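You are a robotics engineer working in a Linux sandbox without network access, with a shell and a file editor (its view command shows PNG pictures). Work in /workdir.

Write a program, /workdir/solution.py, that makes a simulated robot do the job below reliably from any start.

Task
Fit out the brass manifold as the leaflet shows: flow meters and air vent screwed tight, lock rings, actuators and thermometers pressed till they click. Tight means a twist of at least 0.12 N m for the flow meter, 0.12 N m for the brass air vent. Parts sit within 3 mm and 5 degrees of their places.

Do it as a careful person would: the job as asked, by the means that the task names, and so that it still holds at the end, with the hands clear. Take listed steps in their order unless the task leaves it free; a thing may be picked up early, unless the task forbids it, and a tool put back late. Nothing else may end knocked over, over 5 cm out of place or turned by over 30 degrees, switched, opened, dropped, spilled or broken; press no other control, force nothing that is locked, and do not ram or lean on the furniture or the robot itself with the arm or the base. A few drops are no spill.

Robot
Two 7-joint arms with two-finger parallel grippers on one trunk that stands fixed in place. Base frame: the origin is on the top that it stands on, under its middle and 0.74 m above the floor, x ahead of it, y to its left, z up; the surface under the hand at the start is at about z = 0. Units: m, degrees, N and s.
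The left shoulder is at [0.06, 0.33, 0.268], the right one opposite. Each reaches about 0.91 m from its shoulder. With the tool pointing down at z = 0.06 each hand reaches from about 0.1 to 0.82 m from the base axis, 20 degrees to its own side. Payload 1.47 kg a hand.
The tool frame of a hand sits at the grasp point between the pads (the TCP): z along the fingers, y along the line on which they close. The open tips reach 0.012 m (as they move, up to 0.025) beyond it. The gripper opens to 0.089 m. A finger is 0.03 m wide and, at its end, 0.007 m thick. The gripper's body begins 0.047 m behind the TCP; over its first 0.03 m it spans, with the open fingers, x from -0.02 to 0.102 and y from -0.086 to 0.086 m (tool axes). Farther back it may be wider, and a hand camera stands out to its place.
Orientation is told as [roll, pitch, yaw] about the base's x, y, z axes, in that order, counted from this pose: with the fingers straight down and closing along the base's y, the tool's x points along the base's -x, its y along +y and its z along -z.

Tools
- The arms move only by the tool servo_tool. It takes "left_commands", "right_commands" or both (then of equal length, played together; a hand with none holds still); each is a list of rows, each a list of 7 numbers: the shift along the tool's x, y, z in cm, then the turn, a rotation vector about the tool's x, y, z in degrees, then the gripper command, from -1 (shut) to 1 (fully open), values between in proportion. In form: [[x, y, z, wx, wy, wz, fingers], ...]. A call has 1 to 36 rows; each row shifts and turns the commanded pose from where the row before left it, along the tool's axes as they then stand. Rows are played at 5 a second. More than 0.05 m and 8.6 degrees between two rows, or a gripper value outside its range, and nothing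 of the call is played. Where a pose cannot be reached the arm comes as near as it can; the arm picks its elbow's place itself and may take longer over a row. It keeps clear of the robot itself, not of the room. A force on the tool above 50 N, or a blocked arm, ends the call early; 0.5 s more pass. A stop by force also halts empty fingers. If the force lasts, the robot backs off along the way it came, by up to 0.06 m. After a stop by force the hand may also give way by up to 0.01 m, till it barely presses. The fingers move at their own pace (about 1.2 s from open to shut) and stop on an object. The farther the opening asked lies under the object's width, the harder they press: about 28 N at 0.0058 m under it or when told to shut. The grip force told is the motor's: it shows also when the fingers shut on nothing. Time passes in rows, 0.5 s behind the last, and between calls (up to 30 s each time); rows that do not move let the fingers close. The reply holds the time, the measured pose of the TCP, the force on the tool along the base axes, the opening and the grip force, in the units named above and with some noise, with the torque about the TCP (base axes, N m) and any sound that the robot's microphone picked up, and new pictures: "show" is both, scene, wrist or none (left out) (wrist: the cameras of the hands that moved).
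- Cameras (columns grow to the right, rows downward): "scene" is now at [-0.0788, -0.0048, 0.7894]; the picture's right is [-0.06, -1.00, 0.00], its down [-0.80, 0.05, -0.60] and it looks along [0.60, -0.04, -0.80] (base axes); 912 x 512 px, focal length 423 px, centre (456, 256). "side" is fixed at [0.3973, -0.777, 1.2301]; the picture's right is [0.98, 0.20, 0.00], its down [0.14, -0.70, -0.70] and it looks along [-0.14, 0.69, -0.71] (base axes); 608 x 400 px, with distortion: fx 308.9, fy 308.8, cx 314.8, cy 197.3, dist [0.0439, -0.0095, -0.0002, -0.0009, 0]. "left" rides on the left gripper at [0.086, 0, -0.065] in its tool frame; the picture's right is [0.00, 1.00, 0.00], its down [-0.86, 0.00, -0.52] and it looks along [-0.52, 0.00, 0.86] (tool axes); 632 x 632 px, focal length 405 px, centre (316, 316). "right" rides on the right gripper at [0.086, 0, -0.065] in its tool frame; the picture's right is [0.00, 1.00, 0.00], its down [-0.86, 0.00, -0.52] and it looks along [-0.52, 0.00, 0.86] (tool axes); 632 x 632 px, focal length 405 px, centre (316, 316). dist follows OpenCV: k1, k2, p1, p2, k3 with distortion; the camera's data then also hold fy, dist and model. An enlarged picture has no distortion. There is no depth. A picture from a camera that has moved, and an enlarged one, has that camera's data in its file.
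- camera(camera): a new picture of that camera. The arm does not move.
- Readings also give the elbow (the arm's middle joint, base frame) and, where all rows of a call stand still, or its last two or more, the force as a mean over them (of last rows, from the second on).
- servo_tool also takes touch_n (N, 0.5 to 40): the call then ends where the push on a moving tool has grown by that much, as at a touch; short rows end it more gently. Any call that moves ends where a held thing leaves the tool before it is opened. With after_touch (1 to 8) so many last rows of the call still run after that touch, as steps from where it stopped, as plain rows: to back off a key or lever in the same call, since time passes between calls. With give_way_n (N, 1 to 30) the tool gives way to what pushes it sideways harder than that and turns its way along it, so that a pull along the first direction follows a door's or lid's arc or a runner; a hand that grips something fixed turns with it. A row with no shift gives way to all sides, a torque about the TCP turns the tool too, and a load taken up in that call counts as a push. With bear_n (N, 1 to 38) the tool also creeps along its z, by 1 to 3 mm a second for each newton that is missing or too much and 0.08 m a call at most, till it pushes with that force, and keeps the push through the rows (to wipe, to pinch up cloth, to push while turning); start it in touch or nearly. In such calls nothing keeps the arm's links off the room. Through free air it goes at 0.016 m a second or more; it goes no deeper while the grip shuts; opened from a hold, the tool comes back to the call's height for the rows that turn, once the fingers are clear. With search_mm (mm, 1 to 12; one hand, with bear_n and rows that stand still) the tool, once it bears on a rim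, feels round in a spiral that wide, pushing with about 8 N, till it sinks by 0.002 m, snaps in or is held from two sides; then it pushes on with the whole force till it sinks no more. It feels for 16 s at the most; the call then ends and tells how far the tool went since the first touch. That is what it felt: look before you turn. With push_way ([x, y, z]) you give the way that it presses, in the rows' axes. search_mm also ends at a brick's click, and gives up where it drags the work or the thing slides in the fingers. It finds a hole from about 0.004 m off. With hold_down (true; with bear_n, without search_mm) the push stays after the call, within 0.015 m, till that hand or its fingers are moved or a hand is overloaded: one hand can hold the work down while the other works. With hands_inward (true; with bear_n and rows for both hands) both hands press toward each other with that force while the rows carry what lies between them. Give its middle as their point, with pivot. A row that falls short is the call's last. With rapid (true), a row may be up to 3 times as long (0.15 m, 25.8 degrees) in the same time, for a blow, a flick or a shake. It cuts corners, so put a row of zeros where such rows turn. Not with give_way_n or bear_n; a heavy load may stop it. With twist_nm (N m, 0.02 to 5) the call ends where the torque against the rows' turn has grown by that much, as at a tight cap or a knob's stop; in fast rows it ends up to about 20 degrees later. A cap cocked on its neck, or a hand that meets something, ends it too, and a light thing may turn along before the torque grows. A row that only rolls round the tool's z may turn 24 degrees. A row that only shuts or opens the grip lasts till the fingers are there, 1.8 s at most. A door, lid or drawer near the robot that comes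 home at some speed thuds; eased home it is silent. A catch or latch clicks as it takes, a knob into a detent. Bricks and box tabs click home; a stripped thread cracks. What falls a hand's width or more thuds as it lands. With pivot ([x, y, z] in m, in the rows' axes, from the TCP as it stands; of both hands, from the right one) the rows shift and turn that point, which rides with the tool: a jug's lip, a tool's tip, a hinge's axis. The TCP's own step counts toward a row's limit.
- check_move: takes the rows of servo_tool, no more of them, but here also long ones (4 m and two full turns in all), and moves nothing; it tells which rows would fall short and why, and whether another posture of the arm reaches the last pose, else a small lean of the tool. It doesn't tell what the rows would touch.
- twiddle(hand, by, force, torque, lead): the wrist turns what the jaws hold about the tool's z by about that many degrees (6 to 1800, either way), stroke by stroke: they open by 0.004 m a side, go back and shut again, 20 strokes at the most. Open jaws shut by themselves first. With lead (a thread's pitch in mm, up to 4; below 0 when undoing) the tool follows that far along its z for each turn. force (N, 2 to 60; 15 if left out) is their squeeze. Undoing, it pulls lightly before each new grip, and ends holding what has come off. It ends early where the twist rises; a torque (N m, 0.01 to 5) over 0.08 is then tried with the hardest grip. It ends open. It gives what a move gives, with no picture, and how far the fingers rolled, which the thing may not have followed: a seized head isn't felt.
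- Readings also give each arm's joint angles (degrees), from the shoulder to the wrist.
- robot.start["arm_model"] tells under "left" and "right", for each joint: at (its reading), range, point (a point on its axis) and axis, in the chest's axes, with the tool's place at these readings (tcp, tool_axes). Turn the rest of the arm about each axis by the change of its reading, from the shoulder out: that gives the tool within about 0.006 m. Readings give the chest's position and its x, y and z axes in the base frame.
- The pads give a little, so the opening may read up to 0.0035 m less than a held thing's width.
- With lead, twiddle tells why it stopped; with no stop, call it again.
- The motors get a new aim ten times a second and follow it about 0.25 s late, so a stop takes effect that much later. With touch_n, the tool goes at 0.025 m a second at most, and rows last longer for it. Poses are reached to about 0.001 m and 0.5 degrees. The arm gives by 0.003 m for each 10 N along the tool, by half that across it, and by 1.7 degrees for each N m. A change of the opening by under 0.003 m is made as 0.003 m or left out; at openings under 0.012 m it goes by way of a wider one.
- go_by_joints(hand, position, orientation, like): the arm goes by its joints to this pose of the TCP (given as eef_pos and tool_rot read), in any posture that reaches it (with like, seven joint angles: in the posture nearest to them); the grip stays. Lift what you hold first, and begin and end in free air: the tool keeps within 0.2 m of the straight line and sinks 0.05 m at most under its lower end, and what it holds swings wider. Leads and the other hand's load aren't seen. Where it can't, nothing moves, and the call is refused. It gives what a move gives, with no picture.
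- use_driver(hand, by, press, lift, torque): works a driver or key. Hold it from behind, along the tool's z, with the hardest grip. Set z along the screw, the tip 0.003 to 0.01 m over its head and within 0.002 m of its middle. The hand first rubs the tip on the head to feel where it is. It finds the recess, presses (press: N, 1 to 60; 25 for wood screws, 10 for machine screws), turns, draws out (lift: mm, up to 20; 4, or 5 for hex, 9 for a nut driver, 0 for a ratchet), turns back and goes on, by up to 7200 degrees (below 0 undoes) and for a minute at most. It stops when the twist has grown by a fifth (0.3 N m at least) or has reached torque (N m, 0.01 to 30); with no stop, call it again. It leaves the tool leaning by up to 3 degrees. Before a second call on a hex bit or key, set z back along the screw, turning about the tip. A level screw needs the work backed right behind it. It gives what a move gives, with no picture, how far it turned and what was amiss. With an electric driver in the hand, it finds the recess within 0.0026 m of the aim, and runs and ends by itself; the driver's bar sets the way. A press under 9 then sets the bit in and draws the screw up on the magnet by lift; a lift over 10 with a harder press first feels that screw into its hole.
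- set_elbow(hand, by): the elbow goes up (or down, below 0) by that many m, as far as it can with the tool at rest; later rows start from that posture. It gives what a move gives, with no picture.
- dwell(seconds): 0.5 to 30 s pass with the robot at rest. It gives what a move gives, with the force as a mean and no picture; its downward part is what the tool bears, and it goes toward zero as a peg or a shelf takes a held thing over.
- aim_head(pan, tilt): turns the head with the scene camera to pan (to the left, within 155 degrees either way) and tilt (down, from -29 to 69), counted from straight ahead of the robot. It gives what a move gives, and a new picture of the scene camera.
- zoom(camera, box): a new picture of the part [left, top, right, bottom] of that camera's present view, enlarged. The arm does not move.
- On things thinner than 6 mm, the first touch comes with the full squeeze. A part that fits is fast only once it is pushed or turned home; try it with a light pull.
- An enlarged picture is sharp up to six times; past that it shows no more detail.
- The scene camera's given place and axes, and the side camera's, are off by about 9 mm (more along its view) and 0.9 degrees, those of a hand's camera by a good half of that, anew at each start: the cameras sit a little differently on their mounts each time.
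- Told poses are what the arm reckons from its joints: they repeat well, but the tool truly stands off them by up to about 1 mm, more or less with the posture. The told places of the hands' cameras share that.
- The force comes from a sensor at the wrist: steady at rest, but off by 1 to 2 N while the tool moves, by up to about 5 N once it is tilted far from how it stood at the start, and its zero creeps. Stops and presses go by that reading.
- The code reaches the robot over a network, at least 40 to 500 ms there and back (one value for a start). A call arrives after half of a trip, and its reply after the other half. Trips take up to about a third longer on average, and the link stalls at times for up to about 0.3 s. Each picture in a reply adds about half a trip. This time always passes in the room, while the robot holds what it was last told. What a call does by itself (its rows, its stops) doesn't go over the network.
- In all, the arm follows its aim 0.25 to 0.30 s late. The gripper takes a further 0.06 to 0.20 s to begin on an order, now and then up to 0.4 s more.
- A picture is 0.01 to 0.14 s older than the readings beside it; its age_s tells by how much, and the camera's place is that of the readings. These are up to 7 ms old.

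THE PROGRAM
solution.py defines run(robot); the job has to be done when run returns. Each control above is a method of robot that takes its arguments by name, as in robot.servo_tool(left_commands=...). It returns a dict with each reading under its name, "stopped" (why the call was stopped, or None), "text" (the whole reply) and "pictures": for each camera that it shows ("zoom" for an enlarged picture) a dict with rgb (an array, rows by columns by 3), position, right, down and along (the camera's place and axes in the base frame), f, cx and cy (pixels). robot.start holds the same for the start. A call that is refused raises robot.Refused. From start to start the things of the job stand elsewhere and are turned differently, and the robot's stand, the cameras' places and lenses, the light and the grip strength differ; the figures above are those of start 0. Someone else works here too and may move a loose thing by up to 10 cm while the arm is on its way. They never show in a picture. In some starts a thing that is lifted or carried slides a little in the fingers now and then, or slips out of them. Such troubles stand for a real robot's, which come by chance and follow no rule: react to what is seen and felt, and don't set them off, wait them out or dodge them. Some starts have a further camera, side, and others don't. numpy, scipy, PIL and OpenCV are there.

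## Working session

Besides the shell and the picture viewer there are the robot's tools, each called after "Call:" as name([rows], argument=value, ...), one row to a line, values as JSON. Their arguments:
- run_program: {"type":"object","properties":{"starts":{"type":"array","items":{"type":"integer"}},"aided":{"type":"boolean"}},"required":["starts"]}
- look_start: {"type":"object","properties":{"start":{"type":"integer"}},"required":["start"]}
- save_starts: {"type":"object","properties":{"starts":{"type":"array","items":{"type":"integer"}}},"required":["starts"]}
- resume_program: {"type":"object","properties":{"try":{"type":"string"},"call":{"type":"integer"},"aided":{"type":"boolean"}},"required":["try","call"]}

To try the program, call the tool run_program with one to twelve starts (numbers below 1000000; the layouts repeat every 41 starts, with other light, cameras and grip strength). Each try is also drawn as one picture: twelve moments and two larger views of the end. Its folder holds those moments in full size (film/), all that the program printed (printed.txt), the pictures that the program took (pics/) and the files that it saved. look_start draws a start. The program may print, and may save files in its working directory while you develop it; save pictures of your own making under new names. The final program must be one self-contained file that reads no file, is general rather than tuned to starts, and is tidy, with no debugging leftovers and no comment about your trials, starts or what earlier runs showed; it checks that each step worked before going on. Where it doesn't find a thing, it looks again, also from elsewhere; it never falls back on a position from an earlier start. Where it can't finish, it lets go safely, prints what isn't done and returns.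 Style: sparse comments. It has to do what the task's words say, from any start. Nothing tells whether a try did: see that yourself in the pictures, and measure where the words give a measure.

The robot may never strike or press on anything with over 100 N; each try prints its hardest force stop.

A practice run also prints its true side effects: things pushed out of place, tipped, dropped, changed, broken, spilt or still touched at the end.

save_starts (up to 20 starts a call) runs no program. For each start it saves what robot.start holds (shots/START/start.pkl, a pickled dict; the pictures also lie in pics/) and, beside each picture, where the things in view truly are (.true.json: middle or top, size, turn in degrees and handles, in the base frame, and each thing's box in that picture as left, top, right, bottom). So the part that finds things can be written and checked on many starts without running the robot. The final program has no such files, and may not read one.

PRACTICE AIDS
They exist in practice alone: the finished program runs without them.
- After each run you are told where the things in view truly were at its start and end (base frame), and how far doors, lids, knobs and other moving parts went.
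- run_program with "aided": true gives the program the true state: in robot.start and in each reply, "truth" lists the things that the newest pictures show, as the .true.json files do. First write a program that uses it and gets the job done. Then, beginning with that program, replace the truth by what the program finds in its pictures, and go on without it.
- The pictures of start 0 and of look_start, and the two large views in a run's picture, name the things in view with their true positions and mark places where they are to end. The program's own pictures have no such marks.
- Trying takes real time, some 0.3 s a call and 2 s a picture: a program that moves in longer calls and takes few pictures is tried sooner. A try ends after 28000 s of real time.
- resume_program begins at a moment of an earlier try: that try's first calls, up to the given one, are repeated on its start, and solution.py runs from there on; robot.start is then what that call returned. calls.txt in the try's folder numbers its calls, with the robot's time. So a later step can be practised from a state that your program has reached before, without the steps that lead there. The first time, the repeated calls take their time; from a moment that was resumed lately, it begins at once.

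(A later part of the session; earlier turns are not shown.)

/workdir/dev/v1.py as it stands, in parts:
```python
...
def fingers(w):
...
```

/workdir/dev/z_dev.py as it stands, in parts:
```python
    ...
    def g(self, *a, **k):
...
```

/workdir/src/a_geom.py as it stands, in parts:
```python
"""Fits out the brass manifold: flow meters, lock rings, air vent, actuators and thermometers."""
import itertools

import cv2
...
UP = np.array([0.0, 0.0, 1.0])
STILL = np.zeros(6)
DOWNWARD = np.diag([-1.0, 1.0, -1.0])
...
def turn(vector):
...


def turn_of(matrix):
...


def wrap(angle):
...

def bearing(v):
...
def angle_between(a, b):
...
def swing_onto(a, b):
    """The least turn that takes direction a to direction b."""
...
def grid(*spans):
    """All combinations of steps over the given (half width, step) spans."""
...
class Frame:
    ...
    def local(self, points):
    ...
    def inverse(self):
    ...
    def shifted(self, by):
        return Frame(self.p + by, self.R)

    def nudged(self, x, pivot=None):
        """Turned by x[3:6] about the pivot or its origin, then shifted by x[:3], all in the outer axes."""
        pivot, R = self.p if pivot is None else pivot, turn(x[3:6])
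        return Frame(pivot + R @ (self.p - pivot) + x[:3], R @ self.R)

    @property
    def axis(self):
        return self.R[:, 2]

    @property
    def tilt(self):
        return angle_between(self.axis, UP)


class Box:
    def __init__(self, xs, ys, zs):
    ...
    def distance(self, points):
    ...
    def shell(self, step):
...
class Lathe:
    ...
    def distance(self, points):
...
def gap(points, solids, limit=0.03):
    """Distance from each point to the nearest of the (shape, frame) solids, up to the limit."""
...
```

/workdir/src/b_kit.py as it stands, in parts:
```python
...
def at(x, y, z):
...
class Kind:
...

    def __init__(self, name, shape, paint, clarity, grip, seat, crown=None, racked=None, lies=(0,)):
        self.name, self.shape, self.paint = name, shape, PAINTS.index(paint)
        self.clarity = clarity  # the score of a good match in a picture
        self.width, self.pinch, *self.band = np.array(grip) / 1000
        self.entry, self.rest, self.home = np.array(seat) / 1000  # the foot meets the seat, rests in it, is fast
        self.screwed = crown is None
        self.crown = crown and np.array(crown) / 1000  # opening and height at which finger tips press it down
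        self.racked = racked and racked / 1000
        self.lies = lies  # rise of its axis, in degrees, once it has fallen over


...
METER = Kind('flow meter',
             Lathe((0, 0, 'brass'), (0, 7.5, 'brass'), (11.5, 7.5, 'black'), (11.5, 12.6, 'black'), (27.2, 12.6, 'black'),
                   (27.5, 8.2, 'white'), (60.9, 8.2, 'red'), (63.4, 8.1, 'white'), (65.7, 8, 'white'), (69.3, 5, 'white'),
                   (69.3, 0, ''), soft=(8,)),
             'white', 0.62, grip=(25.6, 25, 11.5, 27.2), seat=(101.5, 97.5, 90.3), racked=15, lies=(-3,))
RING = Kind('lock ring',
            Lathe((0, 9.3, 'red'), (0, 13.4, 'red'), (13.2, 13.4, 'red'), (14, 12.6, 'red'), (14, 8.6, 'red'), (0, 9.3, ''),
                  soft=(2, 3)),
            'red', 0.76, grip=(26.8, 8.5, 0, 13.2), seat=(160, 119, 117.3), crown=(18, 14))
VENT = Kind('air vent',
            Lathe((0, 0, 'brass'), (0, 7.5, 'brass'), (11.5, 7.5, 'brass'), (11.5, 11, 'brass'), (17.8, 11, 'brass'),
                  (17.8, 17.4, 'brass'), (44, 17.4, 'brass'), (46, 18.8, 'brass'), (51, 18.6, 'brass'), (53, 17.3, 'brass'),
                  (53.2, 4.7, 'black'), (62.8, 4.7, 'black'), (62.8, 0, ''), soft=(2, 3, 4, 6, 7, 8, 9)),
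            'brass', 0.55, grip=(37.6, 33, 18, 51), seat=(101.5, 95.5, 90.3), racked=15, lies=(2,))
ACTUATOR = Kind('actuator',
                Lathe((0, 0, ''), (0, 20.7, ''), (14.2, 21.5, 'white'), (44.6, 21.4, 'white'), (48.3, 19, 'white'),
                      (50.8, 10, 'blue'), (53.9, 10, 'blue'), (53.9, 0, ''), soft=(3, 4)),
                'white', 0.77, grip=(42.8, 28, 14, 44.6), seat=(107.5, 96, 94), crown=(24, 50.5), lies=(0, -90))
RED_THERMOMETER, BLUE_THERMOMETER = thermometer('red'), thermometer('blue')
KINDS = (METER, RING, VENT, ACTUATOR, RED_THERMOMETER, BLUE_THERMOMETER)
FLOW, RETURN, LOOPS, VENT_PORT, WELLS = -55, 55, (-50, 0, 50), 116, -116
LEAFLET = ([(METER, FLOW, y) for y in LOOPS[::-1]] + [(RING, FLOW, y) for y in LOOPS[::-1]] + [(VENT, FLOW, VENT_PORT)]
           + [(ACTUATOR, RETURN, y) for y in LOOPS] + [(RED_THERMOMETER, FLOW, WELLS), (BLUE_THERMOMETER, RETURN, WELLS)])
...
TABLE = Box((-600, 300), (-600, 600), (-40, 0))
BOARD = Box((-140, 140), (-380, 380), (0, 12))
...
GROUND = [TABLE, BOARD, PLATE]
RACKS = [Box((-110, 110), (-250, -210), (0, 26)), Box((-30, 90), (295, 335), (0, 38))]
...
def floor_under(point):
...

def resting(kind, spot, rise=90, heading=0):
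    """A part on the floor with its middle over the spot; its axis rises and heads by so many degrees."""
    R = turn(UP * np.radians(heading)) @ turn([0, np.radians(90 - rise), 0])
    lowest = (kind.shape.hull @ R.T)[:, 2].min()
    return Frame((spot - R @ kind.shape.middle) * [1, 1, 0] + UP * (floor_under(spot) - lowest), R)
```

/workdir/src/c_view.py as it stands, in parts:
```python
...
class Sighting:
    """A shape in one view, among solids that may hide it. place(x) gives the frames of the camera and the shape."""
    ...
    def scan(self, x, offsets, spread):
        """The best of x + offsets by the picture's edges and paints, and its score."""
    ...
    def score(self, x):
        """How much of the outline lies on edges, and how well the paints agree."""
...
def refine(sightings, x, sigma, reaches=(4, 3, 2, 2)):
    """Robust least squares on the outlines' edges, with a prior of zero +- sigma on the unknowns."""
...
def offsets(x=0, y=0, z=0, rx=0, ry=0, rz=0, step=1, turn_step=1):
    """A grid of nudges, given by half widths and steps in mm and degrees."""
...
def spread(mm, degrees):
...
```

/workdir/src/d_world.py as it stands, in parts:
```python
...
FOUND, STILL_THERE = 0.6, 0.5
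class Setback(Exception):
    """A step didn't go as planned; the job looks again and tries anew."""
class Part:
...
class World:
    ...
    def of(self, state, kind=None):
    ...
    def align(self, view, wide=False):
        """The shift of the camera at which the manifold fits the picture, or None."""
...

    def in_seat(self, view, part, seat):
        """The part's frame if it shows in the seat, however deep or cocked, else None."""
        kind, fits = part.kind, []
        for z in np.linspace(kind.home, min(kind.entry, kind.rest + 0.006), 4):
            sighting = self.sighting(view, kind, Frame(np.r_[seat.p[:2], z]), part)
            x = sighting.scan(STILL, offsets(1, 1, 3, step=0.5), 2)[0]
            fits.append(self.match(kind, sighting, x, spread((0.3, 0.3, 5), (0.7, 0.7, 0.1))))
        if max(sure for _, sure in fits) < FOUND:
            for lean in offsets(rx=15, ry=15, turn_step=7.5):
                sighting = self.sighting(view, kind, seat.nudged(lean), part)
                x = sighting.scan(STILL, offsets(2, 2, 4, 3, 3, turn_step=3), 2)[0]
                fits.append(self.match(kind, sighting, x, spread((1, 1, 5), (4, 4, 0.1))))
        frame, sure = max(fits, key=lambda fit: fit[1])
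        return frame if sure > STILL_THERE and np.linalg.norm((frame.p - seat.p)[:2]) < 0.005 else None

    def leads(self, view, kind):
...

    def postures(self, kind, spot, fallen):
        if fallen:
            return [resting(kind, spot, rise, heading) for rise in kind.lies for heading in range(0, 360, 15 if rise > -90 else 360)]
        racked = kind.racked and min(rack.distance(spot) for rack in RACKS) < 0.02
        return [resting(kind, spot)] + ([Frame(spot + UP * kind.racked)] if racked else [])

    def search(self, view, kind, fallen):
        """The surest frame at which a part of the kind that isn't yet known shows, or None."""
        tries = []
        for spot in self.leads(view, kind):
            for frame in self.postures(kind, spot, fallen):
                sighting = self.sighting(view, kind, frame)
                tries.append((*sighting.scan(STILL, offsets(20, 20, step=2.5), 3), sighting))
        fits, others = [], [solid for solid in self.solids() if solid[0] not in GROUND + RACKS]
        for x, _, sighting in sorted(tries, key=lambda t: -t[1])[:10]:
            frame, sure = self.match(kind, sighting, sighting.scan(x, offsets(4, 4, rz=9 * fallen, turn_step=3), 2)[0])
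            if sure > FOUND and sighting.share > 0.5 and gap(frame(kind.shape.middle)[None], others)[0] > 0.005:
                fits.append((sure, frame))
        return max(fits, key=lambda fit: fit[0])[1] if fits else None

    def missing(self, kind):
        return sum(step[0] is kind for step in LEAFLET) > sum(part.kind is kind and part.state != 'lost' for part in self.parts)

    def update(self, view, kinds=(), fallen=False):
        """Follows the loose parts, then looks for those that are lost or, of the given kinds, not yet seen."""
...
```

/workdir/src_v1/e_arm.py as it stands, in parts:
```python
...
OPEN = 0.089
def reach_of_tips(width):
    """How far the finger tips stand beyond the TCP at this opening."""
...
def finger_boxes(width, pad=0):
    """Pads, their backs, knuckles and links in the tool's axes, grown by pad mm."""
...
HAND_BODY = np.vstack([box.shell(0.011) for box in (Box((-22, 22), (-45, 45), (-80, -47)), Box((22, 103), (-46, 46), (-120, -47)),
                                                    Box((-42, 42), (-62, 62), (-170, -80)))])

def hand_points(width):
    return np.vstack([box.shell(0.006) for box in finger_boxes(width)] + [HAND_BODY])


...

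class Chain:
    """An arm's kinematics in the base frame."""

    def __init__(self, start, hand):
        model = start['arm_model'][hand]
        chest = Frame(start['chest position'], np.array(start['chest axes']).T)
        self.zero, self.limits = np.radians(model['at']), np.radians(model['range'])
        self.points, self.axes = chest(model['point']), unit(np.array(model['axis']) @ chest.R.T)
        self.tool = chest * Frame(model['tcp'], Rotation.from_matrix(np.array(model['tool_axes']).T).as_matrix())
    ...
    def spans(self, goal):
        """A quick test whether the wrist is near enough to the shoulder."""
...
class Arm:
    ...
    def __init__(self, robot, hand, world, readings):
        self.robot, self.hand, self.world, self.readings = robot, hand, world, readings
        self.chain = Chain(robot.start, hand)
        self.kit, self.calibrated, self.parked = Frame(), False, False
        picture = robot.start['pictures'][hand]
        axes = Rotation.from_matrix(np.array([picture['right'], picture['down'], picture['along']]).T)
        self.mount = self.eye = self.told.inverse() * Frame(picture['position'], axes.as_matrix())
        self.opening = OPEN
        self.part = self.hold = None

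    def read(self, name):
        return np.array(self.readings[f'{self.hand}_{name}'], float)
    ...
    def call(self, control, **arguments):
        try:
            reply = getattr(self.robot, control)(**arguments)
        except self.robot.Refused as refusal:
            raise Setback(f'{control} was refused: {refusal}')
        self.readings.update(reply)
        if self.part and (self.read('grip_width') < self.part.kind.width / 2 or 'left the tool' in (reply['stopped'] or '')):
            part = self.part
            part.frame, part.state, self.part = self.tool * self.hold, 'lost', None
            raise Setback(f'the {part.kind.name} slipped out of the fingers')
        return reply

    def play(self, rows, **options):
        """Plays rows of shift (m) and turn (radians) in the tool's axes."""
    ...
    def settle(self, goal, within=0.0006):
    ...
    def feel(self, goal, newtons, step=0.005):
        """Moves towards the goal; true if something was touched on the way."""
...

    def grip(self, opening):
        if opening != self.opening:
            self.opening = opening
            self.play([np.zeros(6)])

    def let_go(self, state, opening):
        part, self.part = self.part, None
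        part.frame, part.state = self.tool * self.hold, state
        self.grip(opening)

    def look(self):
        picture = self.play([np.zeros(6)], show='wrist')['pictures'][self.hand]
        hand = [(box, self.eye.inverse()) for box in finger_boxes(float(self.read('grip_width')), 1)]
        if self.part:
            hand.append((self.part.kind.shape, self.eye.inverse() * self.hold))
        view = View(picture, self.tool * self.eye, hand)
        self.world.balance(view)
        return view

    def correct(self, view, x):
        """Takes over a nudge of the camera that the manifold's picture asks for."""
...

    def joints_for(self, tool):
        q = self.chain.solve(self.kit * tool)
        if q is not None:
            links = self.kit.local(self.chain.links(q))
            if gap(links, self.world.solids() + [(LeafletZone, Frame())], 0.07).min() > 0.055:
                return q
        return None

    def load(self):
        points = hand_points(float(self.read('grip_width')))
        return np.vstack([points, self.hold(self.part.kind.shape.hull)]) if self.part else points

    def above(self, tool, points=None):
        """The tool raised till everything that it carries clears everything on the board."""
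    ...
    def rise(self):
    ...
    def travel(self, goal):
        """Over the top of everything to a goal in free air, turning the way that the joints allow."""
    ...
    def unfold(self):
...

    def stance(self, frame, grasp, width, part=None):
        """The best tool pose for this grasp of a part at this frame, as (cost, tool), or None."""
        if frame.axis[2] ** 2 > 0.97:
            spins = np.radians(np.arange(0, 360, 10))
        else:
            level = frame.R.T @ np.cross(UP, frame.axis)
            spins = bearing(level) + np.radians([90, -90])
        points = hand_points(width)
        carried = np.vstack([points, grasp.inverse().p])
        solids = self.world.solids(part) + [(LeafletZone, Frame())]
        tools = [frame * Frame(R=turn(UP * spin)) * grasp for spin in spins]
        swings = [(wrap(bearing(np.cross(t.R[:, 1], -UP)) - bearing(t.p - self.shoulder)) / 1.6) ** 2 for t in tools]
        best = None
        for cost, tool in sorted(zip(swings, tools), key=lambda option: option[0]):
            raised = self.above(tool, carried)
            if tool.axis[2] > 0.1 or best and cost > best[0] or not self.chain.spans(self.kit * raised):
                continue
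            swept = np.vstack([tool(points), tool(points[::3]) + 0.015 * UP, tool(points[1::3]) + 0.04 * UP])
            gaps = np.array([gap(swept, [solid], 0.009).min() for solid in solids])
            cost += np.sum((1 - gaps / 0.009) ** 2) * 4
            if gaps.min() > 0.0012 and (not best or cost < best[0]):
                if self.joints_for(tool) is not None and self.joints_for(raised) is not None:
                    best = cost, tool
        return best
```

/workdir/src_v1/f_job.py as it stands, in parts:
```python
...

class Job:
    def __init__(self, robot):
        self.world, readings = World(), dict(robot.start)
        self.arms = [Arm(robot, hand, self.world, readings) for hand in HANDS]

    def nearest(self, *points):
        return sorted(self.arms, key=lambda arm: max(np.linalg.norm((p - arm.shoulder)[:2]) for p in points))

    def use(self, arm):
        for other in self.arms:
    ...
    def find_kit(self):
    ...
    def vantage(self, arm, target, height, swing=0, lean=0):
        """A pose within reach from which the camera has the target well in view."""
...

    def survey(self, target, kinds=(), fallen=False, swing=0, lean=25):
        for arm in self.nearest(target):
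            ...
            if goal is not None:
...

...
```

```bash
cd /workdir && python3 - <<'E'
s=open('src/a_geom.py').read()
s=s.replace("import itertools\n","import contextlib\nimport functools\nimport itertools\n")
open('src/a_geom.py','w').write(s)

s=open('src/b_kit.py').read()
s=s.replace("racked=None, lies=(0,)):","racked=None, lies=()):")
s=s.replace("self.lies = lies  # rise of its axis, in degrees, once it has fallen over","self.lies = lies  # rises of its axis, in degrees, at which it stays put on a floor")
s=s.replace("lies=(-3,)","lies=(90, -3)").replace("lies=(2,)","lies=(90, 2)").replace("lies=(0, -90))","lies=(90, 0, -90))").replace("crown=(18, 14))","crown=(18, 14), lies=(90, 0))")
s=s.replace('''def resting(kind, spot, rise=90, heading=0):
    """A part on the floor with its middle over the spot; its axis rises and heads by so many degrees."""
    R = turn(UP * np.radians(heading)) @ turn([0, np.radians(90 - rise), 0])
    lowest = (kind.shape.hull @ R.T)[:, 2].min()
    return Frame((spot - R @ kind.shape.middle) * [1, 1, 0] + UP * (floor_under(spot) - lowest), R)
''','''def resting(kind, spot, rise, step=15):
    """A part on the floor, its middle over the spot and its axis rising by so many degrees, headed every way in turn."""
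    for heading in range(0, 360, step if abs(rise) < 90 else 360):
        R = turn(UP * np.radians(heading)) @ turn([0, np.radians(90 - rise), 0])
        lowest = (kind.shape.hull @ R[2]).min()
        yield Frame((spot - R @ kind.shape.middle) * [1, 1, 0] + UP * (floor_under(spot) - lowest), R)
''')
open('src/b_kit.py','w').write(s)

s=open('src/d_world.py').read()
a=s.index("    def postures("); b=s.index("    def search(")
s=s[:a]+'''    def postures(self, kind, spot, fallen):
        frames = [frame for rise in kind.lies if fallen == (rise < 90) for frame in resting(kind, spot, rise)]
        if kind.racked and not fallen and min(rack.distance(spot) for rack in RACKS) < 0.02:
            frames.append(Frame(spot + UP * kind.racked))
        return frames

'''+s[b:]
s=s.replace('''    def missing(self, kind):''','''    def clear_spots(self, part):
        """A few places on the board, apart from each other, with the most room round them."""
        spots = np.c_[grid((0.1, 0.02), (0.34, 0.02)), np.full(11 * 35, BOARD.hi[2] + 0.004)]
        room = gap(spots, [solid for solid in self.solids(part) if solid[0] not in (TABLE, BOARD)], 0.07)
        while room.max() > 0.04:
            spot = spots[room.argmax()]
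            room[np.linalg.norm(spots - spot, axis=1) < 0.07] = 0
            yield spot

    def missing(self, kind):''')
open('src/d_world.py','w').write(s)

s=open('src/e_arm.py').read()
a=s.index("def hand_points"); b=s.index("class Chain")
s=s[:a]+'''@functools.lru_cache(64)
def hand_points(width):
    return np.vstack([box.shell(0.006) for box in finger_boxes(width)] + [HAND_BODY])


def grasp_at(height, width, lean, depth, side=0.0):
    """The tool in a part's axes, leaning camera up by so many degrees, the tips so deep past that height of its axis."""
    R = DOWNWARD @ turn([0, np.radians(lean), 0])
    return Frame(height * UP + R @ [side, 0, depth - reach_of_tips(width)], R)


def tools_at(frame, grasp):
    """The poses of the tool with this grasp of a part at this frame; on a fallen part the fingers close level."""
    if frame.axis[2] ** 2 > 0.97:
        spins = np.radians(np.arange(0, 360, 10))
    else:
        spins = bearing(np.cross(UP, frame.axis) @ frame.R) - bearing(grasp.R[:, 1]) + np.array([0, np.pi])
    tools = [frame * Frame(R=turn(UP * spin)) * grasp for spin in spins]
    return [tool for tool in tools if tool.axis[2] < 0.1]


def grasps(kind, frame):
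    """Ways to hold a part that keep the hand off the floor: a few for each lean, the plainest first."""
    band, reach = np.outer(np.arange(*kind.band, 0.0005), UP), reach_of_tips(kind.width)
    corners = np.array([[x, 0, reach] for x in (-0.0155, 0.0155)])
    floors = [(box, Frame()) for box in GROUND + RACKS]
    found = []
    for lean in np.arange(-14, 15) * 11.25:
        options = []
        for depth, side in itertools.product((6, 3, 0, -3), range(-12, 13, 3)):
            grasp = grasp_at(kind.pinch, kind.width, lean, depth / 1000, side / 1000)
            x, _, z = grasp.local(band).T
            contact = 0.5 * np.sum((np.abs(x) < 0.014) & (z < reach - 0.0015) & (z > -0.01))
            if contact >= 4 and (abs(lean) > 80 or grasp(corners)[:, 2].min() > (0.007 if kind.screwed else 0.0015)):
                options.append((abs(lean) / 12 + (lean < 0) + (6 - depth) / 4 + abs(side) / 5 + max(0, 7 - contact) / 2, grasp))
        options = ((cost, grasp) for cost, grasp in sorted(options, key=lambda option: option[0])
                   if any(gap(tool(corners), floors).min() > 0.0018 for tool in tools_at(frame, grasp)[::9 if frame.tilt < 10 else 1]))
        found += itertools.islice(options, 3)
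    return [grasp for _, grasp in sorted(found, key=lambda option: option[0])]


'''+s[b:]
s=s.replace('''        self.part = self.hold = None
''','''        self.part = self.hold = None
        self.unloaded, self.clicked = np.zeros(3), False
''')
s=s.replace('''    @property
    def shoulder(self):''','''    @property
    def width(self):
        return float(self.read('grip_width'))

    @property
    def carried(self):
        return self.tool * self.hold

    @property
    def shoulder(self):''')
s=s.replace("float(self.read('grip_width')), 1)","self.width, 1)").replace("hand_points(float(self.read('grip_width')))","hand_points(self.width)")
s=s.replace('''        if self.part and (self.read('grip_width') < self.part.kind.width / 2 or 'left the tool' in (reply['stopped'] or '')):
            part = self.part
            part.frame, part.state, self.part = self.tool * self.hold, 'lost', None''','''        self.clicked |= any(sound in str(reply.get('heard')) for sound in ('snap', 'click'))
        if self.part and (self.width < self.part.kind.width / 2 or 'left the tool' in (reply['stopped'] or '')):
            part = self.part
            part.frame, part.state, self.part = self.carried, 'lost', None''')
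s=s.replace('''    def grip(self, opening):''','''    def tare(self):
        self.unloaded, self.clicked = self.force, False

    def bear(self, newtons, travel):
        """Bears down in steps, giving way sideways, up to a click, that force or that much travel; then eases off."""
        lowest = self.tool.p[2] - travel
        for _ in range(24):
            push = self.force - self.unloaded
            if self.clicked or self.tool.p[2] < lowest or push[2] > newtons - 1.5:
                break
            shift = np.r_[np.clip(push[:2] * 0.00025, -0.001, 0.001), -0.00042 * min(newtons - push[2], 7)]
            self.play([np.r_[shift @ self.tool.R / 3, 0, 0, 0]] * 3, touch_n=12)
        self.ease_off()

    def ease_off(self):
        for _ in range(6):
            push = self.force - self.unloaded
            if np.linalg.norm(push) > 2.5:
                self.play([np.r_[push * [0.00025, 0.00025, 0.00038] @ self.tool.R / 2, 0, 0, 0]] * 2)

    def feel_for_hole(self):
        self.play([STILL] * 2, bear_n=9, search_mm=4, push_way=(-UP @ self.tool.R).tolist())
        self.ease_off()

    def grip(self, opening):''')
s=s.replace("part.frame, part.state = self.tool * self.hold, state\n","part.frame, part.state = self.carried, state\n")
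s=s.replace("np.zeros(6)","STILL")
s=s.replace('''    def joints_for(self''','''    def look_at_manifold(self):
        view = self.look()
        x = self.world.align(view)
        if x is not None:
            self.correct(view, x)
        return view

    def joints_for(self''')
a=s.index("    def stance(")
s=s[:a]+'''    def stance(self, frame, grasp, width, part=None):
        """The best tool pose for this grasp of a part at this frame, or None."""
        points = hand_points(width)
        carried = np.vstack([points, grasp.inverse().p])
        solids = self.world.solids(part) + [(LeafletZone, Frame())]
        tools = tools_at(frame, grasp)
        swings = [(wrap(bearing(np.cross(t.R[:, 1], -UP)) - bearing(t.p - self.shoulder)) / 1.6) ** 2 for t in tools]
        best, least = None, np.inf
        for cost, tool in sorted(zip(swings, tools), key=lambda option: option[0]):
            raised = self.above(tool, carried)
            if cost > least or not self.chain.spans(self.kit * raised):
                continue
            swept = np.vstack([tool(points), tool(points[::3]) + 0.015 * UP, tool(points[1::3]) + 0.04 * UP])
            gaps = np.array([gap(swept, [solid], 0.009).min() for solid in solids])
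            cost += np.sum((1 - gaps / 0.009) ** 2) * 4
            if gaps.min() > 0.0012 and cost < least and all(self.joints_for(t) is not None for t in (tool, raised)):
                best, least = tool, cost
        return best


'''
open('src/e_arm.py','w').write(s)

s=open('src/f_job.py').read()
a=s.index("    def survey(")
s=s[:a]+'''    def view_of(self, target, swing=0, lean=25):
        """A picture of the target from whichever arm gets there, or None."""
        for arm in self.nearest(target):
            goal = self.vantage(arm, target, 0.2, swing, lean)
            if goal is not None:
                self.use(arm).grip(OPEN)
                arm.travel(goal)
                return arm.look_at_manifold() if np.linalg.norm(target[:2]) < 0.15 else arm.look()
        return None

    def find(self, kind, seat):
        """Looks for missing parts of the kind: where they were last, then all over the board and from other sides."""
        spots = [part.frame.p for part in self.world.of('lost', kind)]
        spots += sorted(np.array([[0, -0.26, 0], [0, 0.26, 0], [0, 0, 0]]),
                        key=lambda spot: np.linalg.norm(spot - spots[0]) if spots else 0)
        for (swing, lean), spot in itertools.product(SIDES, spots):
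            view = self.world.missing(kind) and self.view_of(np.r_[spot[:2], 0.04], swing, lean)
            if view:
                for part in self.world.of('lost', kind):
                    if not self.world.of('seated') and self.world.in_seat(view, part, seat, FOUND):
                        part.state = 'seated'
                self.world.update(view, [kind], fallen=True)

    def check_hold(self, arm, view):
        """Measures how the held part sits in the fingers."""
        tool, hold = arm.tool, arm.hold
        pinch, sigma = hold(arm.part.kind.pinch * UP), spread((1.5, 0.4, 1.5), (0.3, 1.5, 0.3))
        view.hand = view.hand[:-1]
        sighting = Sighting(view, arm.part.kind.shape, lambda x: (tool * arm.eye, tool * hold.nudged(x, pinch)), [])
        near = refine([sighting], sighting.scan(STILL, offsets(1.5, 0.5, 1.5, ry=2, step=0.5), 2)[0], sigma)
        far = sighting.scan(STILL, offsets(8, 0, 10, ry=16, turn_step=2), 3)[0]
        far = refine([sighting], sighting.scan(far, offsets(2, 0.5, 2, ry=3, step=0.5), 2)[0], 3 * sigma)
        near_score, far_score = sighting.score(near)[0], sighting.score(far)[0]
        if max(near_score, far_score) > 0.25:
            arm.hold = hold.nudged(far if far_score > near_score + 0.06 else near, pinch)

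    def inspect(self, arm, part, seat):
        """Makes sure by eye that the part is home."""
        kind = part.kind
        arm.rise()
        views = itertools.chain([arm.look_at_manifold()], (self.view_of(seat.p, *side) for side in SIDES))
        if not any(view and self.world.in_seat(view, part, seat) for view in views):
            part.state = 'lost'
            raise Setback(f'the {kind.name} is not in its seat')
        if part.frame.p[2] > kind.home + 0.0025 or part.frame.tilt > 5:
            raise Setback(f'the {kind.name} is not home')
        part.frame, part.state = Frame(np.r_[seat.p[:2], kind.home]), 'fast'

    # ------------------------------------------------------------ planning

    def takes(self, part, seat):
        """The arm, grasp, opening and tool pose of each way to take the part, the plainest first."""
        for grasp, arm in itertools.product(grasps(part.kind, part.frame), self.nearest(part.middle, seat.p)):
            for opening in part.kind.width + np.array([0.014, 0.008]):
                tool = arm.stance(part.frame, grasp, opening, part)
                if tool:
                    yield arm, grasp, opening, tool
                    break

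    def take_for(self, part, goal, takes):
        """The first of the takes with which the part can be brought to the goal, or None."""
        return next((take for take in takes if take[0].stance(goal, take[1], part.kind.width + 0.006, part)), None)

    def rests(self, part):
        """Frames in which the part can be left on the board, the more upright ones first."""
        spots = list(self.world.clear_spots(part))
        return (frame for rise in part.kind.lies for spot in spots for frame in resting(part.kind, spot, rise, 45))

    def plan_relay(self, part, seat):
        """A take and a rest that leave the part more upright, or such that it can go straight to its seat."""
        takes, frame = list(self.takes(part, seat)), part.frame
        for rest in self.rests(part):
            take = rest.tilt < frame.tilt + 20 and self.take_for(part, rest, takes)
            if take:
                part.frame = rest
                better = rest.tilt < frame.tilt - 20 or self.take_for(part, seat, self.takes(part, seat))
                part.frame = frame
                if better:
                    return take, rest
        return None

    # ------------------------------------------------------------ handling

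    def aim_at(self, arm, part, tool):
        """Looks again; gives the tool pose moved along with the part."""
        middle, axis = part.middle, part.frame.axis
        self.world.update(arm.look())
        if part.state != 'loose' or np.linalg.norm(part.middle - middle) > 0.005 or angle_between(axis, part.frame.axis) > 8:
            raise Setback(f'the {part.kind.name} is no longer where it was')
        return tool.nudged(np.r_[part.middle - middle, UP * turn_of(swing_onto(axis, part.frame.axis))], middle)

    def pick(self, part, arm, grasp, opening, tool):
        self.use(arm).grip(opening)
        arm.travel(arm.above(tool))
        tool = self.aim_at(arm, part, tool)
        headroom = part.frame(part.kind.shape.hull)[:, 2].max() + 0.01 - tool(arm.load())[:, 2].min()
        for lift in (headroom, 0):
            arm.descend(tool.shifted(lift * UP))
            tool = self.aim_at(arm, part, tool)
        arm.settle(tool)
        arm.grip(0)
        if abs(arm.width - part.kind.width) > 0.003:
            arm.grip(min(OPEN, max(opening, arm.width + 0.01)))
            raise Setback(f'the fingers did not close on the {part.kind.name} as they should')
        hold = arm.tool.inverse() * part.frame
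        hold = hold.shifted([0, -hold(part.kind.pinch * UP)[1], 0])
        arm.part, arm.hold, part.state = part, hold, 'held'
        arm.rise()

    def bring(self, goal, standoff):
        """Carries the held part to so far over the goal; gives the tool pose at which it is at the goal."""
        arm = self.holder
        tool = arm.stance(goal, arm.hold.inverse(), arm.part.kind.width + 0.006)
        if tool is None:
            raise Setback(f'the {arm.part.kind.name} can not be brought to its place in this grip')

        def pose():
            R = swing_onto((tool * arm.hold).axis, goal.axis) @ tool.R
            return Frame(goal.p - R @ arm.hold.p, R)

        arm.travel(arm.above(pose()))
        self.check_hold(arm, arm.look_at_manifold())
        arm.descend(pose().shifted(UP * standoff))
        arm.settle(pose().shifted(UP * standoff))
        arm.tare()
        return pose()

    def set_down(self, rest=None):
        arm = self.holder
        if arm:
            width = arm.part.kind.width + 0.006
            rest = rest or next((rest for rest in self.rests(arm.part) if arm.stance(rest, arm.hold.inverse(), width)), None)
            if rest is None:
                raise Setback(f'there is no room to put the {arm.part.kind.name} down')
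            arm.feel(self.bring(rest, 0.005).shifted(-0.005 * UP), 3, step=0.002)
            arm.let_go('loose', width + 0.004)
            arm.rise()

    def fetch(self, kind, seat):
        """Takes up a part of the kind, fallen ones first; one that lies too awkwardly is laid anew instead."""
        parts = sorted(self.world.of('loose', kind), key=lambda part: (part.frame.tilt < 10, part.frame.p[0]))
        for part in parts:
            take = self.take_for(part, seat, self.takes(part, seat))
            if take:
                return self.pick(part, *take)
        for part in parts:
            relay = self.plan_relay(part, seat)
            if relay:
                self.pick(part, *relay[0])
                self.set_down(relay[1])
                raise Setback(f'the {kind.name} had to be laid anew')
        raise Setback(f'no {kind.name} is to be found that a hand can take')

    def insert(self, seat):
        arm, kind = self.holder, self.holder.part.kind
        for _ in range(2):
            tool = self.bring(seat, kind.entry - kind.rest + 0.004).shifted(-0.003 * UP)
            for help_along in (lambda: None, lambda: arm.bear(9, 0.002), arm.feel_for_hole, lambda: arm.bear(12, 0.002)):
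                help_along()
                if arm.carried.p[2] > kind.rest + 0.0016:
                    arm.feel(Frame(np.r_[arm.tool.p[:2], tool.p[2]], tool.R), 4, step=0.002)
                if arm.carried.p[2] < kind.rest + 0.0016:
                    return
        raise Setback(f'the {kind.name} did not enter its seat')

    def approach(self, part, seat, grasps, opening):
        """Brings open fingers to a seated part, in the first of the grasps that a hand can make."""
        for grasp, arm in itertools.product(grasps, self.nearest(seat.p)):
            tool = arm.stance(seat, grasp, opening, part)
            if tool:
                self.use(arm).rise()
                arm.grip(opening)
                arm.travel(arm.above(tool))
                if self.world.in_seat(arm.look_at_manifold(), part, seat):
                    tool = tool.shifted(UP * (part.frame.p[2] - seat.p[2]))
                arm.descend(tool)
                arm.settle(tool)
                return arm
        raise Setback(f'no hand reaches the {part.kind.name} in its seat')

    def screw(self, part, seat):
        kind, arm = part.kind, self.holder
        plain = grasp_at(kind.pinch, kind.width, 0, 0.006)
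        if arm:
            in_line = arm.tool.tilt > 178 and np.linalg.norm(arm.hold.p[:2]) < 0.002 and abs(arm.hold.p[2] - plain.p[2]) < 0.004
            arm.let_go('seated', arm.opening if in_line else kind.width + 0.01)
        if not (arm and in_line):
            arm = self.approach(part, seat, [plain], kind.width + 0.012)
        for degrees in (1440, 540):
            reply = arm.call('twiddle', hand=arm.hand, by=degrees, force=20, torque=0.2, lead=2.0)
            arm.opening = arm.width
            if reply['stopped']:
                break
        if 'twist' not in (reply['stopped'] or ''):
            raise Setback(f'the {kind.name} did not come tight')
        return arm

    def press(self, part, seat):
        """Pushes the part home in the grip or, if it slides in the fingers first, with their tips."""
        kind, arm = part.kind, self.holder
        if arm:
            arm.bear(38, arm.carried.p[2] - kind.home + 0.0015)
            arm.let_go('seated', kind.width + 0.008)
            if arm.clicked:
                return arm
        opening, height = kind.crown
        tips = [grasp_at(height + 0.004, opening, lean, 0, 0.014 * (lean > 0)) for lean in (0, 12, 24, 34, 45)]
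        arm = self.approach(part, seat, tips, opening + 0.008)
        arm.grip(opening)
        arm.tare()
        if not arm.feel(arm.tool.shifted(UP * (kind.home - kind.rest - 0.007)), 4, step=0.002):
            raise Setback(f'the finger tips missed the {kind.name}')
        arm.bear(42, kind.rest - kind.home + 0.003)
        return arm

    # ------------------------------------------------------------ the leaflet's steps

    def prepare(self):
        for arm in self.arms:
            if not arm.parked:
                arm.unfold()
        self.find_kit()
        for y in (0.26, -0.26):
            view = self.view_of(np.array([0, y, 0.03]))
            if view:
                self.world.update(view, KINDS)

    def fit(self, kind, seat):
        """One step, taken up wherever an earlier go at it ended."""
        self.set_down()
        if not self.world.of('seated'):
            self.find(kind, seat)
        if not self.world.of('seated'):
            self.fetch(kind, seat)
            self.insert(seat)
        part = (self.world.of('held') + self.world.of('seated'))[0]
        self.inspect((self.screw if kind.screwed else self.press)(part, seat), part, seat)

    def persist(self, action, *arguments, goes=10):
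        for _ in range(goes):
            try:
                action(*arguments)
                return True
            except Setback as setback:
                print(f'Setback: {setback}.')
            for arm in self.arms:
                with contextlib.suppress(Setback):
                    arm.rise()
        return False

    def run(self):
        undone = list(LEAFLET)
        try:
            going = self.persist(self.prepare, goes=3)
            while going and undone:
                kind, x, y = undone[0]
                going = self.persist(self.fit, kind, at(x, y, 1000 * kind.rest))
                undone = undone[going:]
        finally:
            for action in [self.set_down] + [arm.park for arm in self.arms]:
                self.persist(action, goes=3)
            for kind, x, y in undone:
                print(f"Not done: the {kind.name} on the {'FLOW' if x == FLOW else 'RETURN'} bar, {y} mm from the middle loop.")
        if not undone:
            print('The manifold is fitted out.')


def run(robot):
    Job(robot).run()
'''
s=s.replace('''class Job:
''','''SIDES = ((0, 25), (70, 10), (-70, 10))


class Job:
''')
s=s.replace('''    def nearest(self, *points):''','''    @property
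    def holder(self):
        return next((arm for arm in self.arms if arm.part), None)

    def nearest(self, *points):''')
open('src/f_job.py','w').write(s)

s=open('src/e_arm.py').read()
s=s.replace('''    def tare(self):''','''    def descend(self, goal):
        if self.feel(goal, 6):
            raise Setback(f'the {self.hand} hand met something on its way down')

    def tare(self):''')
open('src/e_arm.py','w').write(s)

s=open('src/d_world.py').read()
s=s.replace('''    def in_seat(self, view, part, seat):
        """The part's frame if it shows in the seat, however deep or cocked, else None."""''','''    def in_seat(self, view, part, seat, enough=STILL_THERE):
        """Measures the part anew if it shows in the seat, however deep or cocked, and tells whether it does."""''')
s=s.replace('''        return frame if sure > STILL_THERE and np.linalg.norm((frame.p - seat.p)[:2]) < 0.005 else None
''','''        if sure < enough or np.linalg.norm((frame.p - seat.p)[:2]) > 0.005:
            return False
        part.frame = frame
        return True
''')
open('src/d_world.py','w').write(s)
E
cat > dev/p1.py <<'E'
exec(open('/workdir/dev/lib.py').read())
class Rb: pass
rb=Rb(); rb.start=pickle.load(open('/workdir/shots/0/start.pkl','rb'))
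HOME=[(METER,x,-230,15) for x in(-30,30,90)]+[(RING,x,-305,12) for x in(-50,15,80)]+[(VENT,-90,-230,15)]+[(ACTUATOR,x,225,12) for x in(-75,5,85)]+[(RED_THERMOMETER,70,315,20),(BLUE_THERMOMETER,-10,315,20)]
KITS=(Frame([.47,0,0]),Frame([.57,0,0]),Frame([.67,0,0]),Frame([.474,.262,0],turn(UP*np.pi/4)))
def sw(arm,t): return np.degrees(wrap(bearing(np.cross(t.R[:, 1], -UP)) - bearing(t.p - arm.shoulder)))
def gdesc(k,g):
    lean=np.degrees(np.arctan2(g.R[2,0],-g.R[2,2])); v=g.local(k.pinch*UP)
    return 'lean %.0f depth %.0f side %.0f'%(lean,1000*(reach_of_tips(k.width)-v[2]),-1000*v[0])
def setup(kit):
    j=Job(rb)
    for a in j.arms: a.kit=kit
    j.world.parts=[Part(k,at(*p)) for k,*p in HOME]
    return j
if __name__=='__main__':
  for kit in KITS:
    j=setup(kit); print(kit.p)
    for part,(k,x,y) in zip(j.world.parts,LEAFLET):
        t=time.time(); seat=at(x,y,1000*k.rest); r=j.take_for(part,seat,j.takes(part,seat))
        if r:
            s=r[0].stance(seat,r[1],k.width+.006,part)
            if k.screwed: fin=[a.hand for a in j.arms if a.stance(seat,grasp_at(k.pinch,k.width,0,0.006),k.width+.012,part)]
            else: fin=next(((l,a.hand) for l in (0,12,24,34,45) for a in j.arms if a.stance(seat,grasp_at(k.crown[1]+.004,k.crown[0],l,0,0.014*(l>0)),k.crown[0]+.008,part)),None)
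            print('  ',k.name,r[0].hand,gdesc(k,r[1]),round(r[2]-k.width,3),'swing %.0f %.0f'%(sw(r[0],r[3]),sw(r[0],s)),'%.1fs'%(time.time()-t),fin)
        else: print('  ',k.name,None,time.time()-t)
        part.frame=at(x,y,1000*k.home); part.state='fast'
E
OMP_NUM_THREADS=1 python3 dev/p1.py
```

```text
[0.47 0.   0.  ]
   flow meter right lean 0 depth 6 side -0 0.014 swing 15 3 0.4s ['left', 'right']
   flow meter right lean 0 depth 6 side -0 0.014 swing 7 -3 0.4s ['left', 'right']
   flow meter right lean 0 depth 6 side -0 0.014 swing -1 2 0.4s ['left', 'right']
   lock ring right lean 0 depth 6 side -0 0.014 swing -4 3 0.5s (0, 'left')
   lock ring right lean 0 depth 6 side -0 0.014 swing -3 -3 0.5s (0, 'left')
   lock ring right lean 0 depth 6 side -0 0.014 swing -3 2 0.5s (0, 'left')
   air vent right lean 0 depth 6 side -0 0.014 swing 3 -1 0.3s ['left', 'right']
   actuator left lean 0 depth 6 side -0 0.014 swing -3 -1 0.3s (0, 'left')
   actuator left lean 0 depth 6 side -0 0.014 swing 4 -35 0.4s (0, 'left')
   actuator left lean 0 depth 6 side -0 0.014 swing 2 -39 0.3s (0, 'left')
   red thermometer left lean 0 depth 6 side -0 0.014 swing 2 1 0.4s (0, 'left')
   blue thermometer left lean 0 depth 6 side -0 0.014 swing 2 4 0.4s (0, 'left')
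[0.57 0.   0.  ]
   flow meter right lean 0 depth 6 side -0 0.014 swing 18 0 0.4s ['left', 'right']
   flow meter right lean 0 depth 6 side -0 0.014 swing 10 4 0.4s ['left', 'right']
   flow meter right lean 0 depth 6 side -0 0.014 swing 1 8 0.4s ['left', 'right']
   lock ring right lean 0 depth 6 side -0 0.014 swing -3 0 0.6s (0, 'left')
   lock ring right lean 0 depth 6 side -0 0.014 swing -3 4 0.6s (0, 'left')
   lock ring right lean 0 depth 6 side -0 0.014 swing -2 8 0.5s (0, 'left')
   air vent right lean 0 depth 6 side -0 0.014 swing -3 -4 0.3s ['left', 'right']
   actuator left lean 0 depth 6 side -0 0.014 swing 4 4 0.3s (0, 'right')
   actuator left lean 0 depth 6 side -0 0.014 swing 2 -40 0.4s (0, 'left')
   actuator left lean 0 depth 6 side -0 0.014 swing 0 -44 0.4s (0, 'left')
   red thermometer left lean 0 depth 6 side -0 0.014 swing 1 4 0.4s (0, 'left')
   blue thermometer left lean 11 depth 3 side 0 0.014 swing 2 -2 0.5s (0, 'right')
[0.67 0.   0.  ]
   flow meter right lean 0 depth 6 side -0 0.014 swing 20 -4 0.4s ['left', 'right']
   flow meter right lean 0 depth 6 side -0 0.014 swing 11 9 0.5s ['left', 'right']
   flow meter right lean 11 depth 6 side 0 0.014 swing 2 3 0.4s ['left', 'right']
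   lock ring right lean 0 depth 6 side -0 0.014 swing -3 -4 0.4s (0, 'left')
   lock ring right lean 0 depth 6 side -0 0.014 swing -2 9 0.5s (0, 'left')
   lock ring right lean 0 depth 6 side -3 0.014 swing -2 3 1.2s (0, 'left')
   air vent right lean 11 depth 6 side 0 0.014 swing -1 1 0.3s ['left']
   actuator left lean 23 depth 6 side -0 0.014 swing 21 -10 0.5s (24, 'left')
   actuator left lean 23 depth 6 side -0 0.014 swing -0 -44 0.5s (24, 'left')
   actuator left lean 11 depth 6 side 0 0.014 swing -1 -47 0.5s (24, 'left')
   red thermometer left lean 11 depth 3 side 0 0.014 swing 1 -1 0.6s (0, 'right')
   blue thermometer left lean 23 depth 6 side -12 0.014 swing -19 14 0.9s (12, 'right')
[0.474 0.262 0.   ]
   flow meter left lean 0 depth 6 side -0 0.014 swing 9 -3 0.4s ['left', 'right']
   flow meter left lean 0 depth 6 side -0 0.014 swing 4 1 0.4s ['left', 'right']
   flow meter left lean 0 depth 6 side -0 0.014 swing -0 4 0.4s ['left', 'right']
   lock ring left lean 0 depth 6 side -0 0.014 swing 3 -3 0.5s (0, 'left')
   lock ring left lean 11 depth 3 side -0 0.014 swing -2 1 0.5s (0, 'left')
   lock ring left lean 11 depth 3 side -0 0.014 swing 3 4 0.5s (0, 'left')
   air vent left lean 0 depth 6 side -0 0.014 swing 5 -0 0.3s ['left']
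   actuator left lean 11 depth 6 side 0 0.014 swing -117 3 2.5s (0, 'left')
   actuator left lean 0 depth 6 side -0 0.014 swing 5 -21 0.3s (0, 'left')
   actuator left lean 0 depth 6 side -0 0.014 swing -1 -26 0.3s (0, 'left')
   red thermometer left lean 0 depth 6 side -0 0.014 swing 5 -3 0.4s (0, 'left')
   blue thermometer left lean 0 depth 6 side -0 0.014 swing 6 -3 0.5s (0, 'left')
```

```bash
cd /workdir && python3 - <<'E'
s=open('src/e_arm.py').read()
s=s.replace("corners = np.array([[x, 0, reach] for x in (-0.0155, 0.0155)])","corners = np.array([[x, y * (kind.width / 2 + 0.007), reach] for x in (-0.0155, 0.0155) for y in (-1, 1)])")
open('src/e_arm.py','w').write(s)
E
cat > dev/p2.py <<'E'
exec(open('/workdir/dev/p1.py').read().split("if __name__")[0])
rng=np.random.default_rng(int(sys.argv[1])); t0=time.time()
while time.time()-t0<float(sys.argv[2]):
    ki=rng.choice(4,p=[.4,.3,.2,.1]); j=setup(KITS[ki]); n=rng.integers(12)
    for part,(k,x,y) in list(zip(j.world.parts,LEAFLET))[:n]: part.frame=at(x,y,1000*k.home); part.state='fast'
    part=j.world.parts[n]; k,x,y=LEAFLET[n]; seat=at(x,y,1000*k.rest); home=part.frame.p
    rise=rng.choice([r for r in k.lies if r<90])
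    for _ in range(100):
        spot=home+np.r_[rng.normal(0,0.04,2),0]; F=list(resting(k,spot,rise,5)); f=F[rng.integers(len(F))]
        if gap(f(k.shape.hull),j.world.solids(part)).min()>-0.0005 and BOARD.distance(spot*[1,1,0]+0.005*UP)<0: break
    part.frame=f; t=time.time()
    r=j.take_for(part,seat,j.takes(part,seat)); t1=time.time()-t
    head='kit%d %2d %-10s rise %3d at %s head %4.0f'%(ki,n,k.name[:10],rise,(spot[:2]*1000).round(),np.degrees(bearing(f.axis)))
    if r: print(head,'DIRECT',r[0].hand,gdesc(k,r[1]),'%.0fs'%t1,flush=True); continue
    r=j.plan_relay(part,seat)
    if r: print(head,'RELAY',r[0][0].hand,gdesc(k,r[0][1]),'to tilt %.0f'%r[1].tilt,(r[1].p*1000).round(),'%.0fs %.0fs'%(t1,time.time()-t),flush=True)
    else: print(head,'NONE takes',len(list(j.takes(part,seat))),'%.0fs'%(time.time()-t),flush=True)
E
export OMP_NUM_THREADS=1; python3 dev/p2.py 1 100 > /tmp/o1 & python3 dev/p2.py 2 100 > /tmp/o2; wait; cat /tmp/o1 /tmp/o2 | sort -k3,3 -k1,1 | cut -c1-150
```

```text
kit0  8 actuator   rise   0 at [ 18. 207.] head -115 DIRECT left lean -68 depth 6 side 3 1s
kit0  9 actuator   rise   0 at [101. 261.] head  100 DIRECT left lean 56 depth 6 side -0 0s
kit0  9 actuator   rise -90 at [ 87. 208.] head    0 RELAY right lean -101 depth 6 side 3 to tilt 90 [-119. -359.   33.] 9s 18s
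kit1  8 actuator   rise   0 at [ -6. 194.] head  -85 RELAY left lean 124 depth 6 side -0 to tilt 90 [-100. -313.   33.] 2s 4s
kit1  9 actuator   rise -90 at [ 16. 146.] head    0 RELAY left lean -112 depth 6 side -0 to tilt 90 [-73. 240.  33.] 16s 34s
kit1  9 actuator   rise -90 at [ 98. 173.] head    0 RELAY left lean -124 depth 6 side 0 to tilt 90 [-100. -313.   33.] 9s 18s
kit3  8 actuator   rise -90 at [-42. 251.] head    0 RELAY left lean 146 depth 6 side -0 to tilt 90 [ -81. -321.   33.] 14s 27s
kit0  6 air vent   rise   2 at [ -29. -291.] head -150 DIRECT right lean 56 depth 6 side -0 0s
kit1 11 blue therm rise   0 at [ -2. 360.] head  -65 NONE takes 0 1s
kit1 11 blue therm rise  47 at [-31. 261.] head  -75 DIRECT left lean -23 depth 6 side 0 0s
kit1 11 blue therm rise -90 at [ -3. 248.] head    0 RELAY right lean -124 depth 3 side 12 to tilt 90 [-111. -351.   32.] 8s 16s
kit3 11 blue therm rise  47 at [ 13. 234.] head -145 DIRECT left lean -23 depth 6 side 0 0s
kit3 11 blue therm rise  47 at [-31. 249.] head   10 DIRECT left lean 23 depth 6 side -0 0s
kit0  0 flow meter rise  -3 at [   9. -268.] head  -10 NONE takes 0 0s
kit0  1 flow meter rise  -3 at [ 102. -184.] head   -5 NONE takes 0 3s
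kit0  2 flow meter rise  -3 at [  15. -185.] head -175 NONE takes 0 3s
kit0  2 flow meter rise  -3 at [ 101. -276.] head  175 DIRECT left lean -34 depth 3 side 9 1s
kit1  0 flow meter rise  -3 at [  -2. -177.] head -135 NONE takes 0 2s
kit1  1 flow meter rise  -3 at [  -5. -188.] head -160 NONE takes 0 2s
kit1  1 flow meter rise  -3 at [  57. -181.] head  -15 NONE takes 0 2s
kit1  1 flow meter rise  -3 at [ -15. -274.] head -160 NONE takes 0 1s
kit1  2 flow meter rise  -3 at [  40. -265.] head  180 NONE takes 0 0s
kit1  2 flow meter rise  -3 at [  72. -147.] head -150 NONE takes 0 2s
kit2  0 flow meter rise  -3 at [ -40. -188.] head    0 NONE takes 0 2s
kit2  0 flow meter rise  -3 at [ -75. -172.] head  180 NONE takes 0 2s
kit3  0 flow meter rise  -3 at [ -21. -270.] head    0 NONE takes 0 0s
kit0  3 lock ring  rise   0 at [  52. -345.] head  160 RELAY right lean -90 depth 6 side -0 to tilt 90 [-105. -345.   25.] 1s 5s
kit0  3 lock ring  rise   0 at [ -30. -299.] head  -80 DIRECT right lean 79 depth 3 side 9 1s
kit0  4 lock ring  rise   0 at [  -8. -268.] head  -25 NONE takes 0 0s
kit0  4 lock ring  rise   0 at [  11. -301.] head  -60 DIRECT right lean 79 depth 6 side 12 1s
kit0  4 lock ring  rise   0 at [  16. -362.] head -135 DIRECT right lean 79 depth 6 side 12 1s
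kit0  4 lock ring  rise   0 at [ -19. -325.] head  100 DIRECT right lean 79 depth 6 side 12 1s
kit0  4 lock ring  rise   0 at [ -27. -341.] head  -30 DIRECT right lean 79 depth 6 side 12 1s
kit0  4 lock ring  rise   0 at [ -32. -299.] head  -10 DIRECT right lean 79 depth 6 side 12 1s
kit0  5 lock ring  rise   0 at [  31. -332.] head -130 DIRECT right lean 79 depth 6 side 12 1s
kit0  5 lock ring  rise   0 at [  73. -309.] head   65 DIRECT right lean 79 depth 6 side 12 1s
kit1  3 lock ring  rise   0 at [ -59. -275.] head    0 NONE takes 0 2s
kit1  3 lock ring  rise   0 at [ -77. -299.] head  110 RELAY right lean 79 depth 6 side 12 to tilt 0 [ -40. -300.   12.] 2s 5s
kit2  4 lock ring  rise   0 at [  15. -335.] head  -25 DIRECT right lean 79 depth 6 side 12 1s
kit3  3 lock ring  rise   0 at [ -48. -270.] head   75 NONE takes 20 35s
kit0 10 red thermo rise   0 at [ 59. 367.] head   40 DIRECT left lean 45 depth 6 side 0 0s
kit0 10 red thermo rise -90 at [ 60. 376.] head    0 RELAY left lean -101 depth 6 side 12 to tilt 90 [-100. -324.   32.] 8s 16s
kit2 10 red thermo rise   0 at [ 19. 360.] head  -45 NONE takes 0 1s
kit2 10 red thermo rise  47 at [ 64. 276.] head  -75 DIRECT left lean 45 depth 6 side 0 0s
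```

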